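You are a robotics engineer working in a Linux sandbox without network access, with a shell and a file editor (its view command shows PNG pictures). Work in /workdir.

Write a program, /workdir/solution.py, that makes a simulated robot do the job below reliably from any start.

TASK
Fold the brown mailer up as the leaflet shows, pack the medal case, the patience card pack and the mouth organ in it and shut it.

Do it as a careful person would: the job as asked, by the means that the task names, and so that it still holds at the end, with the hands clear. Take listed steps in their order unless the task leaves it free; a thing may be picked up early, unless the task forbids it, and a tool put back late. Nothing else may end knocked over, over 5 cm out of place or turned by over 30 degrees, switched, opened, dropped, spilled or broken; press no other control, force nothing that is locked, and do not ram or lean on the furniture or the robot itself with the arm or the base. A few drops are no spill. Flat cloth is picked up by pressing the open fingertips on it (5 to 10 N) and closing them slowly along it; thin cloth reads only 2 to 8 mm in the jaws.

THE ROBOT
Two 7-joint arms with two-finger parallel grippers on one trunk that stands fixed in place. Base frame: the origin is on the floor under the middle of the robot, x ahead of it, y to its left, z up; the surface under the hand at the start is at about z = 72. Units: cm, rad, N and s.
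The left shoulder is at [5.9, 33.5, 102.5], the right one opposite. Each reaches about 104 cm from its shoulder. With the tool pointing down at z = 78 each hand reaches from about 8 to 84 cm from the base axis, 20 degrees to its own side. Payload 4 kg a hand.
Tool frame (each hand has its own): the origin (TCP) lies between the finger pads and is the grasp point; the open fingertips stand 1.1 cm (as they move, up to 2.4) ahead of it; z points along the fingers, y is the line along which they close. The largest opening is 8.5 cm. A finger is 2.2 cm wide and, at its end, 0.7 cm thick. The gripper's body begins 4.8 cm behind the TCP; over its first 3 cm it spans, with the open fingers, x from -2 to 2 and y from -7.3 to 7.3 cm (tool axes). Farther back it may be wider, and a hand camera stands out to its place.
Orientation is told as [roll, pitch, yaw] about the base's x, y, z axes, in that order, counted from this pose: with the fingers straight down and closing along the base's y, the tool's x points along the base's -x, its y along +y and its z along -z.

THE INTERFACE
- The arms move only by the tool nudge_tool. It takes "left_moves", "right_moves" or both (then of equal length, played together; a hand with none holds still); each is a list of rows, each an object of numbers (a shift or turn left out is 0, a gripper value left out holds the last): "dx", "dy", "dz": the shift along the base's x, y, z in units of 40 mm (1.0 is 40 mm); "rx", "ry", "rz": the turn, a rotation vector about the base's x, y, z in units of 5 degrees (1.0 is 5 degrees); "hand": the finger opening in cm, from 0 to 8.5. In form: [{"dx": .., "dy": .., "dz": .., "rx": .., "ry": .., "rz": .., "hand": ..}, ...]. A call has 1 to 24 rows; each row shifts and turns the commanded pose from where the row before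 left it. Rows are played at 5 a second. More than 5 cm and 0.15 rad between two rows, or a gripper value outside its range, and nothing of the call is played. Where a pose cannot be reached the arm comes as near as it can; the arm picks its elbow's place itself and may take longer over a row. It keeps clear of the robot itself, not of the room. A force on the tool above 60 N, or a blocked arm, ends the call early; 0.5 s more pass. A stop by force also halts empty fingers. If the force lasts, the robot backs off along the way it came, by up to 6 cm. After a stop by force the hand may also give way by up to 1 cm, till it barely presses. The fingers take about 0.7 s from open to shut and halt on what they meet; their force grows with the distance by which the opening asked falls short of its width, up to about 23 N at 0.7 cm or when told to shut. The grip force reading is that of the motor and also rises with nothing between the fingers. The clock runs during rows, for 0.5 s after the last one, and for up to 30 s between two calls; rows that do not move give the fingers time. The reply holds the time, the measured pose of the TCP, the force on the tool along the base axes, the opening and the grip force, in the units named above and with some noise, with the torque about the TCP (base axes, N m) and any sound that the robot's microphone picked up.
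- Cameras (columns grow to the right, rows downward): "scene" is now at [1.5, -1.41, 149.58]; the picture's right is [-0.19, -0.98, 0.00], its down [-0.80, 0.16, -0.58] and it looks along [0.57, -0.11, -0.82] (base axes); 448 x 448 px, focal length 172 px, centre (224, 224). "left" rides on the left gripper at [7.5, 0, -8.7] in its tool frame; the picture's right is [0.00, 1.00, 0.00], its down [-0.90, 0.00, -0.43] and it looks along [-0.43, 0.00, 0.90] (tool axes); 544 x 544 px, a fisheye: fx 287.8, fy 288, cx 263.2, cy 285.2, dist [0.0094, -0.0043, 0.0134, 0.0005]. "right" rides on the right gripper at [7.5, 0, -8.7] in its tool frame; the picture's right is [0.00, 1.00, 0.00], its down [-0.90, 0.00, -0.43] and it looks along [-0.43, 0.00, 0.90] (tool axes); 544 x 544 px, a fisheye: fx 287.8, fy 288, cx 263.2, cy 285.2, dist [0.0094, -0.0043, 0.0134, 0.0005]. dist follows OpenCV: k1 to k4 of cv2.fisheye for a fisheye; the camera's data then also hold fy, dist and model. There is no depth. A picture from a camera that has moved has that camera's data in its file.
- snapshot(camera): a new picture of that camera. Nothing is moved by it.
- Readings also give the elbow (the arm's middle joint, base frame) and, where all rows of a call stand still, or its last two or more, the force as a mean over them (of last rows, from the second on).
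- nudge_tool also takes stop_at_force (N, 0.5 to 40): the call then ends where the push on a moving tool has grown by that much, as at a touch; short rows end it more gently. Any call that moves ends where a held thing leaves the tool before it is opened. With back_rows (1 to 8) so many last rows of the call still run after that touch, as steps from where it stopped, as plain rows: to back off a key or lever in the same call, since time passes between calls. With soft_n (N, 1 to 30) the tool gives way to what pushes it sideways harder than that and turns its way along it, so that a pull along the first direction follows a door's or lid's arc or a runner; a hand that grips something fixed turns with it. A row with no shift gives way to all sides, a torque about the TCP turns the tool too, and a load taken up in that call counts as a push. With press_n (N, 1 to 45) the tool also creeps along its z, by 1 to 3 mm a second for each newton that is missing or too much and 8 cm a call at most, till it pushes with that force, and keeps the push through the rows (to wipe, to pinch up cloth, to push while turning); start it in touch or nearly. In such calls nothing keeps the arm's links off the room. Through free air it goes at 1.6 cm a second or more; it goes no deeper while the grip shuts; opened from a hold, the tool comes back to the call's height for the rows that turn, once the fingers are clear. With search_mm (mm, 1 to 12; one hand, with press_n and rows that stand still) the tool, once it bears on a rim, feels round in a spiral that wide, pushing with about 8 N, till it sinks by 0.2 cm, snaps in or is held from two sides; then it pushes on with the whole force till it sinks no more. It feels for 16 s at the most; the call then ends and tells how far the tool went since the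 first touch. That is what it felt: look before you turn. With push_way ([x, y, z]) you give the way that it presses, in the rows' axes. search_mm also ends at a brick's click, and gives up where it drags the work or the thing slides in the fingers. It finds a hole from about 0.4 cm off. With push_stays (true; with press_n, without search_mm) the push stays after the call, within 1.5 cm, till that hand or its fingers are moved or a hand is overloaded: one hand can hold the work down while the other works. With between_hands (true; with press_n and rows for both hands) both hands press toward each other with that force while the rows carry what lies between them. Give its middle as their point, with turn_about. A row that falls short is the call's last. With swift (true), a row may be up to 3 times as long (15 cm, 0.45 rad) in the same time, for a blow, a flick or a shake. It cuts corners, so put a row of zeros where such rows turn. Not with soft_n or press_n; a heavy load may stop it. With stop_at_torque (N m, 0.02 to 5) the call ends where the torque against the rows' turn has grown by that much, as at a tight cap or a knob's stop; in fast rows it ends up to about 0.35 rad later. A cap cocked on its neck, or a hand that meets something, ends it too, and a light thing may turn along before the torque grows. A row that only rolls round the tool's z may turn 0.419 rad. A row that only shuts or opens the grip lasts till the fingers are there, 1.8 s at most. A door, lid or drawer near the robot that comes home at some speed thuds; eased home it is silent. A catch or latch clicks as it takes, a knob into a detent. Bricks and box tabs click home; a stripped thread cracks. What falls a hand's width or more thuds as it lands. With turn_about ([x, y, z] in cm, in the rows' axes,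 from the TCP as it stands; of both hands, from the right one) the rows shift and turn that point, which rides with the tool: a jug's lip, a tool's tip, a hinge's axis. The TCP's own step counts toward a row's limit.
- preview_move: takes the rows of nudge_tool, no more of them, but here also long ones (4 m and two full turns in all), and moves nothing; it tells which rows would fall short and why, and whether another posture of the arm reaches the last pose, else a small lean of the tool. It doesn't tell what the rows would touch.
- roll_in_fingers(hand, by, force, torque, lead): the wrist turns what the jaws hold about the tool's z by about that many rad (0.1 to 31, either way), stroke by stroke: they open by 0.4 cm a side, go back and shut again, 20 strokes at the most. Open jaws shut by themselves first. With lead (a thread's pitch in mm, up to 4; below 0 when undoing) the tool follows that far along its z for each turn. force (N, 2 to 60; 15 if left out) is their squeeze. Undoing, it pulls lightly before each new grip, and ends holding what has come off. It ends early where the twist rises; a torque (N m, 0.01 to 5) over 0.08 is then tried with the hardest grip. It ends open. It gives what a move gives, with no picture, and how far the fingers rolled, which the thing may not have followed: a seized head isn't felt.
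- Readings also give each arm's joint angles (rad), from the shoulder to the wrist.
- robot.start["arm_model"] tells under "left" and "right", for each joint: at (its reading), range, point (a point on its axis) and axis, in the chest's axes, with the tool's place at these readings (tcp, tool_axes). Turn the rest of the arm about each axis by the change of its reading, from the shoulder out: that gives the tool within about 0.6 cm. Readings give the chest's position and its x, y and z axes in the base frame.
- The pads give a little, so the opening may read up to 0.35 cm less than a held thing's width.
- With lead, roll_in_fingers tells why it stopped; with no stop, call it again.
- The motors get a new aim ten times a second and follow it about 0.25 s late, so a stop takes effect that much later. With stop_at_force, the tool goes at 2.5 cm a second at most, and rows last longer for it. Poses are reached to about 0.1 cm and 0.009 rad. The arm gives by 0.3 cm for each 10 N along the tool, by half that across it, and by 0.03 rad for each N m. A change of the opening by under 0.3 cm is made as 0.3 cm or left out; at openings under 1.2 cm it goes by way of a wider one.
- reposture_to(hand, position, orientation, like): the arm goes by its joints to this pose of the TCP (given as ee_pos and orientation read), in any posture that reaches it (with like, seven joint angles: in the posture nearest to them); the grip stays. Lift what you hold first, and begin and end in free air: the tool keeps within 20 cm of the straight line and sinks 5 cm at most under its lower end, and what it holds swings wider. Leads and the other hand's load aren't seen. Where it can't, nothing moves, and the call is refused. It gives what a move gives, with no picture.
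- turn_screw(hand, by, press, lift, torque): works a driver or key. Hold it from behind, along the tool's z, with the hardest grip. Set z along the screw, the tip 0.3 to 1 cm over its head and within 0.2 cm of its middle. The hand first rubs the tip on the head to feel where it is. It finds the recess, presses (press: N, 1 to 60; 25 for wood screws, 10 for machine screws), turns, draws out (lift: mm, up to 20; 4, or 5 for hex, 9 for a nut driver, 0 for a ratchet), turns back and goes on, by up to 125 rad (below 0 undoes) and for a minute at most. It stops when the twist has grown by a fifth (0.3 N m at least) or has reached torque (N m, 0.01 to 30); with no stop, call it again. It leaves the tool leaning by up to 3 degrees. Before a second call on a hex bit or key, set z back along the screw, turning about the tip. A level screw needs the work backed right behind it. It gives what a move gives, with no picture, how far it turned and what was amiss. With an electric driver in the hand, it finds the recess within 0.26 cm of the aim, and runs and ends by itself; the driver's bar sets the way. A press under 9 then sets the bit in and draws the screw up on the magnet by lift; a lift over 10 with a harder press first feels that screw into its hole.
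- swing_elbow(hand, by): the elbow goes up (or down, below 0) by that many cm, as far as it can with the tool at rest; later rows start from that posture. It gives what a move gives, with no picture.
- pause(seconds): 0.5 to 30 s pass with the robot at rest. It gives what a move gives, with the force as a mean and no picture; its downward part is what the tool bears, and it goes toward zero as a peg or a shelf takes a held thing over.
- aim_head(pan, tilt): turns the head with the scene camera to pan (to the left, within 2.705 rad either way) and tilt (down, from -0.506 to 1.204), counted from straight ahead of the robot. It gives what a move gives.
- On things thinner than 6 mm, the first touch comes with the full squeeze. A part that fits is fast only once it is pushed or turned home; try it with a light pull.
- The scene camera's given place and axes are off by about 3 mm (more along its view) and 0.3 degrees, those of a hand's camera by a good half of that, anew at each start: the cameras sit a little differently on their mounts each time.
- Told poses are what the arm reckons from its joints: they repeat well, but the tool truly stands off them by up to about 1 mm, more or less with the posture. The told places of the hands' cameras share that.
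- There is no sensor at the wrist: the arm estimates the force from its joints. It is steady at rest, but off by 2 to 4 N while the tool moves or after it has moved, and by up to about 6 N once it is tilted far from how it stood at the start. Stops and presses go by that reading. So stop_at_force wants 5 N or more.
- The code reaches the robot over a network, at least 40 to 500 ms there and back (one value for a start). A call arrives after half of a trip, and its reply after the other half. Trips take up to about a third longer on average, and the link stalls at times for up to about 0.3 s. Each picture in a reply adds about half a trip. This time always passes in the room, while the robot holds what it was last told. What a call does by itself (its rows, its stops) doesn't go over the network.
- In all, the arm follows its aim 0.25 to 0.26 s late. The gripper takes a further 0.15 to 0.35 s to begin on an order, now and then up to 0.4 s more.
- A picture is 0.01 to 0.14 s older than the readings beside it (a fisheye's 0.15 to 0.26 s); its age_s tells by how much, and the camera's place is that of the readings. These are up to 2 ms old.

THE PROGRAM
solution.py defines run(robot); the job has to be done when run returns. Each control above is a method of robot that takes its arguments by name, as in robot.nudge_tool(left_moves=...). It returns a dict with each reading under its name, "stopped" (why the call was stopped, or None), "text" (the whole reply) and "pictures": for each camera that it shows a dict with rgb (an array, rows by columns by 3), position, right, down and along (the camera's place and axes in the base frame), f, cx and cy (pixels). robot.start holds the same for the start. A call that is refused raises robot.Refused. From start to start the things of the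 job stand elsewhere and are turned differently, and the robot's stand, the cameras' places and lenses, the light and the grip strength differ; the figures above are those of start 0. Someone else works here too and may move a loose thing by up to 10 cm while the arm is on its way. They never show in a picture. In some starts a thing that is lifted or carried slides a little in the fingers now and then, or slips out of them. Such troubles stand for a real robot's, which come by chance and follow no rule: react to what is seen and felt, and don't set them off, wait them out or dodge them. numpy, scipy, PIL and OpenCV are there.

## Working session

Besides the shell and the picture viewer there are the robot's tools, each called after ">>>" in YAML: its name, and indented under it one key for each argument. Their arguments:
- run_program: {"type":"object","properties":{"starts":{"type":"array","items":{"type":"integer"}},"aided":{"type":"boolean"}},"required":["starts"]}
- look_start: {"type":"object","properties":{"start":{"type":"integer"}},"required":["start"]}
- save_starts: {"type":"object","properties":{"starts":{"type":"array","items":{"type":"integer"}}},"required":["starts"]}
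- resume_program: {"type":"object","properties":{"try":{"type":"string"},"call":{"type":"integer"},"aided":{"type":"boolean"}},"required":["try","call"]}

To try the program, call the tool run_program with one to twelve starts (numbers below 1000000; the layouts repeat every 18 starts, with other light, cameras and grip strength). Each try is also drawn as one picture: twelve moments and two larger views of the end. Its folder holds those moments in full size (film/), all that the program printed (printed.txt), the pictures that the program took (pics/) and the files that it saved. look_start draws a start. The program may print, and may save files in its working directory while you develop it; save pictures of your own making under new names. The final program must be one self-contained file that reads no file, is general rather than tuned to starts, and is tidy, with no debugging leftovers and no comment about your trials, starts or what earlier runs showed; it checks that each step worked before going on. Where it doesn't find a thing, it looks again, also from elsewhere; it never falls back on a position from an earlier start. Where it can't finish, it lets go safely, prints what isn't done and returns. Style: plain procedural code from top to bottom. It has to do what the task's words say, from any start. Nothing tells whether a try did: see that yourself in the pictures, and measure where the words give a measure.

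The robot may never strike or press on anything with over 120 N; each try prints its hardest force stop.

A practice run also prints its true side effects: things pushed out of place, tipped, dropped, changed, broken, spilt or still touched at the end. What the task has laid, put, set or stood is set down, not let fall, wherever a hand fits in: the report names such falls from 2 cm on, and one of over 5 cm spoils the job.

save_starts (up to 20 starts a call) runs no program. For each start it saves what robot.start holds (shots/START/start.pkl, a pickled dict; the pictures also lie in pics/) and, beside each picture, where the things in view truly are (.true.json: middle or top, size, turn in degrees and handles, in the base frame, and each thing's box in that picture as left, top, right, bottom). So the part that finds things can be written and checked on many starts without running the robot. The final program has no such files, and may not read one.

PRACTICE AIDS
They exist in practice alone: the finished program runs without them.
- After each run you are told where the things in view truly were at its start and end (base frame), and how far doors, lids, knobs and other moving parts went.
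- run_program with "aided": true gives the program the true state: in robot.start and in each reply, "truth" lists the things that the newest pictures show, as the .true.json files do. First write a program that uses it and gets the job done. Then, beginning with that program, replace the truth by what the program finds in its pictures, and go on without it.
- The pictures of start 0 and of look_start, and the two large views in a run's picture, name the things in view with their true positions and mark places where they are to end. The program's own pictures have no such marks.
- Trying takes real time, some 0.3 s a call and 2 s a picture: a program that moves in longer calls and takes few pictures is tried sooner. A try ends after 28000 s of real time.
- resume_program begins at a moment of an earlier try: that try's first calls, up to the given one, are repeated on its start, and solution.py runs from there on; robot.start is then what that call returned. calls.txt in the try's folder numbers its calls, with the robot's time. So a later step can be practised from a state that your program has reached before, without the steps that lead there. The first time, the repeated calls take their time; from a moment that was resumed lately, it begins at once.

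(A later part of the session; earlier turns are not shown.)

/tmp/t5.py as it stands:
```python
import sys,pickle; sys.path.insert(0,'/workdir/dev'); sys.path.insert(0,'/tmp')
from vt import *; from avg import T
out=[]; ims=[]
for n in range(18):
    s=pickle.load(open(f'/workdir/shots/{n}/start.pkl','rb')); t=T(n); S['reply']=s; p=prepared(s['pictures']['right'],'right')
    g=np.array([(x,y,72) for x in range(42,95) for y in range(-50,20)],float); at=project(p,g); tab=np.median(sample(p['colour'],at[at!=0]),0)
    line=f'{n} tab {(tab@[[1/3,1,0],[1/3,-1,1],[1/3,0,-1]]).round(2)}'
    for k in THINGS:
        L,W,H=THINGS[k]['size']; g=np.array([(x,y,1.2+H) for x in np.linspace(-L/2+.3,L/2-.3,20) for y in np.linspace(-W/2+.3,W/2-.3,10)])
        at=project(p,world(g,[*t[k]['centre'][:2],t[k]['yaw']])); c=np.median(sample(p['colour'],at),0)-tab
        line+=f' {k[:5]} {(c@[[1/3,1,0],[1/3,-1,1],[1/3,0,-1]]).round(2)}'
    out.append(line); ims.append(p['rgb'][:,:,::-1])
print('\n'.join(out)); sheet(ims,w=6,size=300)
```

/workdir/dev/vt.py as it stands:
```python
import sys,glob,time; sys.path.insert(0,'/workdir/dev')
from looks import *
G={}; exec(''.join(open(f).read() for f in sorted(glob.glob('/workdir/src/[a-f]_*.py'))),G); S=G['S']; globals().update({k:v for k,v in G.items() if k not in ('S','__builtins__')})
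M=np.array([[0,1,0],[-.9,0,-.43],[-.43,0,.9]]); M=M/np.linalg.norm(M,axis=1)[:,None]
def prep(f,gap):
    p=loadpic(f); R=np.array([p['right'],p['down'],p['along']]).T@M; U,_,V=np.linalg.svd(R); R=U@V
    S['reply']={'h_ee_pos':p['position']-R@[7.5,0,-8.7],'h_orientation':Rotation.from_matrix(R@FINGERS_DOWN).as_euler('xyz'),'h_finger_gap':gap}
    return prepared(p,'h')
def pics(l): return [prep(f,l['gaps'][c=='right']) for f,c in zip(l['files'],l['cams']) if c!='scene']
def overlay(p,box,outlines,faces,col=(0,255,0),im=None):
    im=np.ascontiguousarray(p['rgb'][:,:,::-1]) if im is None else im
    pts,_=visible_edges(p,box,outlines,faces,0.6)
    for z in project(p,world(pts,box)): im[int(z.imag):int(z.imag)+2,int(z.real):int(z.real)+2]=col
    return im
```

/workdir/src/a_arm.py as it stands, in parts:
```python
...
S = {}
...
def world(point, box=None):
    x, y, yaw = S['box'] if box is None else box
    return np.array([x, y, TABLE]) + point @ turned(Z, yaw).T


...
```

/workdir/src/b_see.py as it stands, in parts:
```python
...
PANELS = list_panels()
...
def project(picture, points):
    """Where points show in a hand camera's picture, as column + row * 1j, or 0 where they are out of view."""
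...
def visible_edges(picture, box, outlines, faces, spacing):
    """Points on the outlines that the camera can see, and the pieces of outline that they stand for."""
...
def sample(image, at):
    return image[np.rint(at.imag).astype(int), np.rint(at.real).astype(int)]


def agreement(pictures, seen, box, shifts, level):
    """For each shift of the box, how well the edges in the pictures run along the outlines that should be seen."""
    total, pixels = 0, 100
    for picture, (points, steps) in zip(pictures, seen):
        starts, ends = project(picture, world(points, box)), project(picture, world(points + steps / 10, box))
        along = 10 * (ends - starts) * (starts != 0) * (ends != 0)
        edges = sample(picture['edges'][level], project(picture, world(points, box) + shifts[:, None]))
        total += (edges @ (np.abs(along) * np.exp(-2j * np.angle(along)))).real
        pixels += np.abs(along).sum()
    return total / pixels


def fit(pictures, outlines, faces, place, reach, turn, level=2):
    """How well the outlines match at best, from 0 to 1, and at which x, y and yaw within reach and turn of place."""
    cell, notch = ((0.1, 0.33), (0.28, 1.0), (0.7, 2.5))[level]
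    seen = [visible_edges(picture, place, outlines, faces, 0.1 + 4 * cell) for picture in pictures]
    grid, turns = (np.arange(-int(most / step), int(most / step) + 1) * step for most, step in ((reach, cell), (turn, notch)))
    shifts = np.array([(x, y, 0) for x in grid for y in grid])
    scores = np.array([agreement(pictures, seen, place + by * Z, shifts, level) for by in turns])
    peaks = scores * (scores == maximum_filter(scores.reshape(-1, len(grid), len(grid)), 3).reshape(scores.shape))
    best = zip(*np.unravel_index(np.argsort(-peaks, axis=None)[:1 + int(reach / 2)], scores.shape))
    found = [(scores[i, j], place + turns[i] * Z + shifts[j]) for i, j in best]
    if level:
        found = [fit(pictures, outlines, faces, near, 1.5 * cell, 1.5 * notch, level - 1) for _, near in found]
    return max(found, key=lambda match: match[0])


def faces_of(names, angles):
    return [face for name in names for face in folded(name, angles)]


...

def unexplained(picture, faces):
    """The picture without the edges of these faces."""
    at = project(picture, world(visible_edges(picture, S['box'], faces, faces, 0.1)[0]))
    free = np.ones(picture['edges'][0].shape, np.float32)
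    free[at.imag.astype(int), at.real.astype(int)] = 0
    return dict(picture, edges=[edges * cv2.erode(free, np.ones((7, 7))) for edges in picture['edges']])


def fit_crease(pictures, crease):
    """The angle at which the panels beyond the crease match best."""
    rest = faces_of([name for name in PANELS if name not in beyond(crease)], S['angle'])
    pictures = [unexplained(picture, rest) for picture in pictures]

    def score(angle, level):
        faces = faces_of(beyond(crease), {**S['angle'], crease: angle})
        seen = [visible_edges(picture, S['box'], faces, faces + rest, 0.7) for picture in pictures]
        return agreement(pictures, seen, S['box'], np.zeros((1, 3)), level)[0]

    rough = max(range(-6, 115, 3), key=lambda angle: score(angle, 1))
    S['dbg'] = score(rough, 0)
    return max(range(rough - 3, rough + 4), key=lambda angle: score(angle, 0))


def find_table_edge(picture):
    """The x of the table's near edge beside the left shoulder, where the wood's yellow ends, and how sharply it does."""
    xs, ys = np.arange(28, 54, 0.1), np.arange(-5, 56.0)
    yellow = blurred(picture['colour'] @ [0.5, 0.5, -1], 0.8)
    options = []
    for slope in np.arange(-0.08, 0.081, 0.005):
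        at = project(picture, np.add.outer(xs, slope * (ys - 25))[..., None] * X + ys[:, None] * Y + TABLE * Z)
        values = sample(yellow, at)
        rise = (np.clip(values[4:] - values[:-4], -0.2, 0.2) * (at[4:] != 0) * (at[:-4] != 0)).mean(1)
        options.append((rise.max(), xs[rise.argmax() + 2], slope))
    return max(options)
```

View /workdir/pics/s.png

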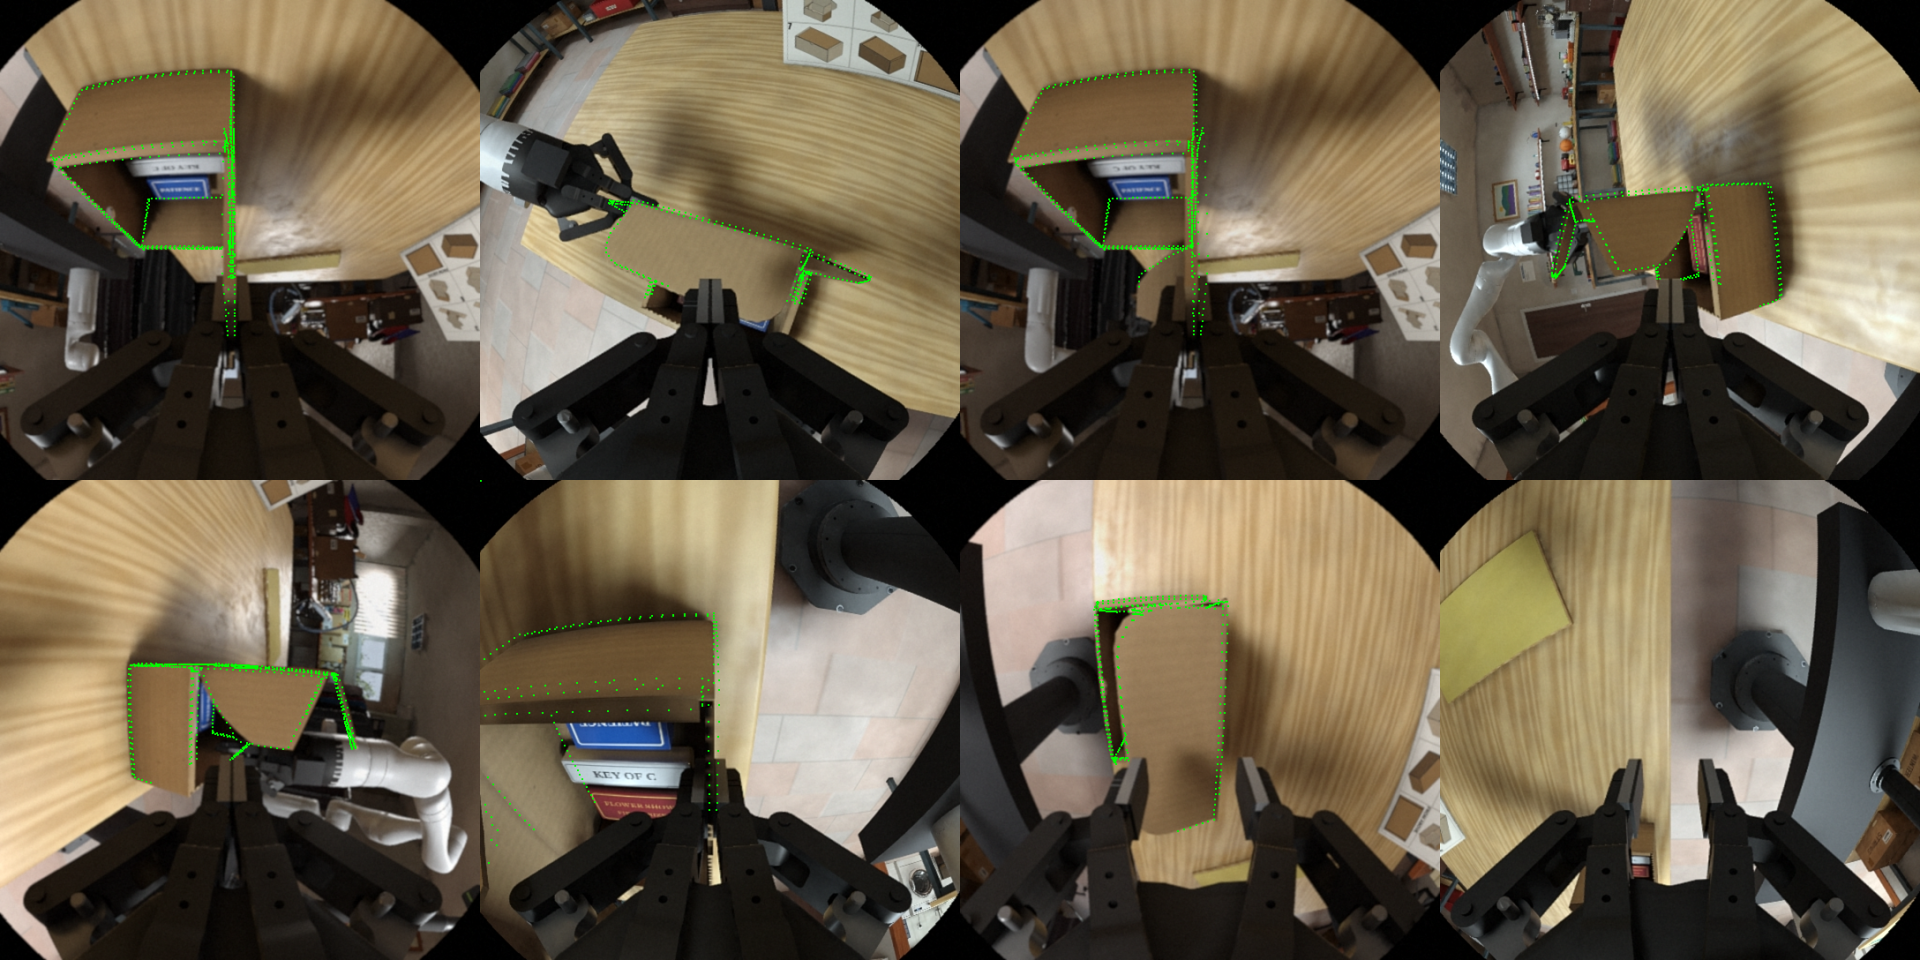

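```bash
cd /workdir; python3 - <<'E'
s=open('src/b_see.py').read()
a=s.index('def unexplained('); b=s.index('def find_table_edge')
s=s[:a]+'''def fit_crease(pictures, crease):
    """The angle of a crease at which the mailer explains most edges and lacks fewest."""
    def score(angle, level):
        faces = faces_of(PANELS, {**S['angle'], crease: angle})
        seen = [visible_edges(picture, S['box'], faces, faces, 0.7) for picture in pictures]
        share, pixels = agreement(pictures, seen, S['box'], np.zeros((1, 3)), level)
        return (share[0] - BASE) * pixels

    rough = max(range(-6, 115, 4), key=lambda angle: score(angle, 1))
    S['dbg'] = (score(rough, 1)-max(score(a, 1) for a in range(-6,115,4) if abs(a-rough)>18))/100
    return max(range(rough - 3, rough + 4), key=lambda angle: score(angle, 0))

BASE=0.06

'''+s[b:]
a=s.index('def agreement('); b=s.index('def fit(pictures')
s=s[:a]+'''def agreement(pictures, seen, box, shifts, level):
    """For each shift of the box, how well the edges in the pictures run along the outlines that should be seen,
    and how many pixels long those are. Outlines that fall together count once."""
    total, pixels = 0, 100
    for picture, (points, steps) in zip(pictures, seen):
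        starts, ends = project(picture, world(points, box)), project(picture, world(points + steps / 10, box))
        along = 10 * (ends - starts) * (starts != 0) * (ends != 0)
        cells = np.unique(np.round(starts / 8), return_inverse=True)[1]
        length = np.abs(along) / np.maximum(1, np.bincount(cells, np.minimum(np.abs(along), 12))[cells] / 12)
        edges = sample(picture['edges'][level], project(picture, world(points, box) + shifts[:, None]))
        total += (edges @ (length * np.exp(-2j * np.angle(along)))).real
        pixels += length.sum()
    return total / pixels, pixels


'''+s[b:]
s=s.replace("shifts, level) for by in turns])","shifts, level)[0] for by in turns])")
open('src/b_see.py','w').write(s)
E
sed -i '1,/^def gripping/{/^LEAN = 24/a\
THINGS = {\
    '"'medal case': {'size': (9.0, 5.0, 1.7), 'y': 4.35},"'\
    '"'patience card pack': {'size': (6.8, 4.7, 1.7), 'y': -4.2},"'\
    '"'mouth organ': {'size': (10.0, 2.7, 1.9), 'y': 0.0},"'\
}
}' src/d_pack.py
python3 /tmp/t3.py | grep -v 'ear.*box' &
python3 /tmp/t5.py > /tmp/o5; wait; cat /tmp/o5
```

```text
fold_front_wall1 front : 84>82(0.95) 85>85(2.82) 1>-8(0.72) 85>87(1.39) 84>83(1.19) 86>86(2.93) 0>1(0.13)
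fold_front_wall1 ~box : [-0.2, 0.1, -0.0] 0.12 [0.0, 0.1, -0.1] 0.16 [-0.2, -0.3, 0.6] 0.14 [0.2, 0.1, -0.2] 0.16 [0.3, 0.1, 0.8] 0.15 [0.1, -0.1, 0.1] 0.15 [-0.1, 0.2, 0.4] 0.12
fold_back_wall2 back : 73>71(3.72) 72>72(1.25)
fold_back_wall2 ~box : [-0.1, 0.2, -0.2] 0.18 [-0.1, 0.3, 0.2] 0.19
fold_ear1 back : 69>68(0.55) 69>72(0.67) 68>69(1.26)
fold_ear1 front ear 1 : 86>85(0.72) 85>92(0.79) 84>86(0.94)
fold_ear2 back : 65>64(2.07) 63>65(2.11) 65>66(3.12)
fold_ear2 back ear 1 : 84>83(1.12) 83>84(0.91) 81>82(1.05)
fold_ear3 back : 65>64(1.42) 64>64(0.85) 64>64(1.57)
fold_ear3 front ear -1 : 87>82(0.31) 86>86(0.25) 86>87(0.42)
fold_ear4 back : 64>62(3.74) 62>63(3.88) 57>57(3.03)
fold_ear4 back ear -1 : 84>84(0.67) 84>86(1.01) 83>88(0.48)
fold_side_wall2 outer -1 : 90>90(1.50) 90>90(1.85)
fold_side_wall2 top -1 : 80>78(0.62) 81>78(0.22)
fold_side_wall2 inner -1 : 99>98(0.36) 98>99(0.04)
fold_side_wall2 ~box : [-0.0, -0.1, 0.6] 0.22 [-0.1, -0.1, 0.4] 0.22
take_front_wall1 back : 88>88(1.02) 88>88(1.23)
take_front_wall1 ~box : [-0.0, -0.0, -0.1] 0.35 [0.1, -0.1, 0.0] 0.25
stand_for_packing1 back : 89>89(0.46) 89>89(1.26)
stand_for_packing1 ~box : [-0.1, 0.1, -0.2] 0.28 [-0.0, 0.2, -0.5] 0.29
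fold_flap1 flap : 68>78(0.12) 68>66(0.27)
fold_flap1 ~box : [-0.0, 0.2, -0.2] 0.29 [-0.1, 0.0, 0.0] 0.26
fold_wing1 wing -1 : 97>92(0.13) 99>97(0.10)
fold_wing1 flap : 68>69(0.36) 68>65(0.48)
fold_wing1 ~box : [-0.2, 0.2, 0.2] 0.25 [-0.1, 0.0, 1.2] 0.30
fold_wing2 wing 1 : 94>93(0.26) 95>91(0.22)
fold_wing2 flap : 68>67(0.59) 68>67(0.87)
fold_wing2 ~box : [0.1, 0.4, -0.4] 0.24 [-0.0, -0.1, 0.2] 0.23
tuck_lid1 back : 89>70(0.67) 89>96(0.21)
tuck_lid1 ~box : [-0.3, 0.1, -0.3] 0.30 [1.4, -0.3, 0.2] 0.25
tuck_lid2 lid : 91>93(0.66)
tuck_lid2 ~box : [0.0, 0.2, -0.0] 0.30
0.8976061344146729
0 tab [4.95 0.1  0.21] medal [-0.57  0.49 -0.32] patie [ 0.26 -0.24 -0.45] mouth [ 0.26 -0.18 -0.32]
1 tab [4.96 0.19 0.28] medal [-0.44  0.4  -0.19] patie [-0.08 -0.33 -0.64] mouth [ 0.27 -0.2  -0.34]
2 tab [4.95 0.15 0.25] medal [-0.39  0.35 -0.32] patie [ 0.14 -0.24 -0.47] mouth [ 0.23 -0.17 -0.31]
3 tab [4.77 0.19 0.32] medal [-0.53  0.41 -0.25] patie [-0.15 -0.3  -0.6 ] mouth [ 0.23 -0.16 -0.31]
4 tab [5.04 0.09 0.19] medal [-0.35  0.32 -0.31] patie [-0.19 -0.37 -0.64] mouth [ 0.22 -0.15 -0.29]
5 tab [4.9  0.17 0.25] medal [-0.7   0.61 -0.28] patie [-0.2  -0.36 -0.6 ] mouth [ 0.26 -0.17 -0.3 ]
6 tab [4.85 0.18 0.31] medal [-0.49  0.52 -0.21] patie [-0.32 -0.47 -0.81] mouth [ 0.21 -0.18 -0.34]
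7 tab [4.73 0.17 0.34] medal [-0.65  0.7  -0.3 ] patie [-0.57 -0.54 -1.  ] mouth [ 0.1  -0.18 -0.38]
8 tab [4.88 0.06 0.2 ] medal [-0.56  0.59 -0.33] patie [ 0.1  -0.28 -0.54] mouth [ 0.34 -0.17 -0.3 ]
9 tab [5.18 0.11 0.16] medal [-0.26  0.24 -0.27] patie [ 0.36 -0.11 -0.17] mouth [ 0.3  -0.16 -0.2 ]
10 tab [4.83 0.11 0.31] medal [-0.63  0.68 -0.24] patie [-0.33 -0.59 -0.81] mouth [ 0.25 -0.18 -0.33]
11 tab [5.01 0.12 0.24] medal [-0.62  0.57 -0.31] patie [-0.39 -0.47 -0.79] mouth [ 0.18 -0.16 -0.3 ]
12 tab [4.81 0.19 0.3 ] medal [-0.75  0.71 -0.35] patie [-0.44 -0.55 -0.99] mouth [ 0.31 -0.2  -0.38]
13 tab [5.   0.11 0.23] medal [-0.5   0.44 -0.21] patie [-0.12 -0.28 -0.58] mouth [ 0.24 -0.16 -0.3 ]
14 tab [4.96 0.17 0.31] medal [-0.42  0.41 -0.26] patie [-0.05 -0.29 -0.59] mouth [ 0.26 -0.16 -0.34]
15 tab [5.04 0.11 0.2 ] medal [-0.62  0.57 -0.25] patie [-0.21 -0.37 -0.66] mouth [ 0.48 -0.15 -0.24]
16 tab [4.55 0.17 0.3 ] medal [-0.84  0.72 -0.24] patie [-0.43 -0.51 -0.97] mouth [ 0.37 -0.2  -0.38]
17 tab [5.06 0.11 0.25] medal [-0.31  0.28 -0.25] patie [ 0.29 -0.22 -0.42] mouth [ 0.27 -0.17 -0.32]
```

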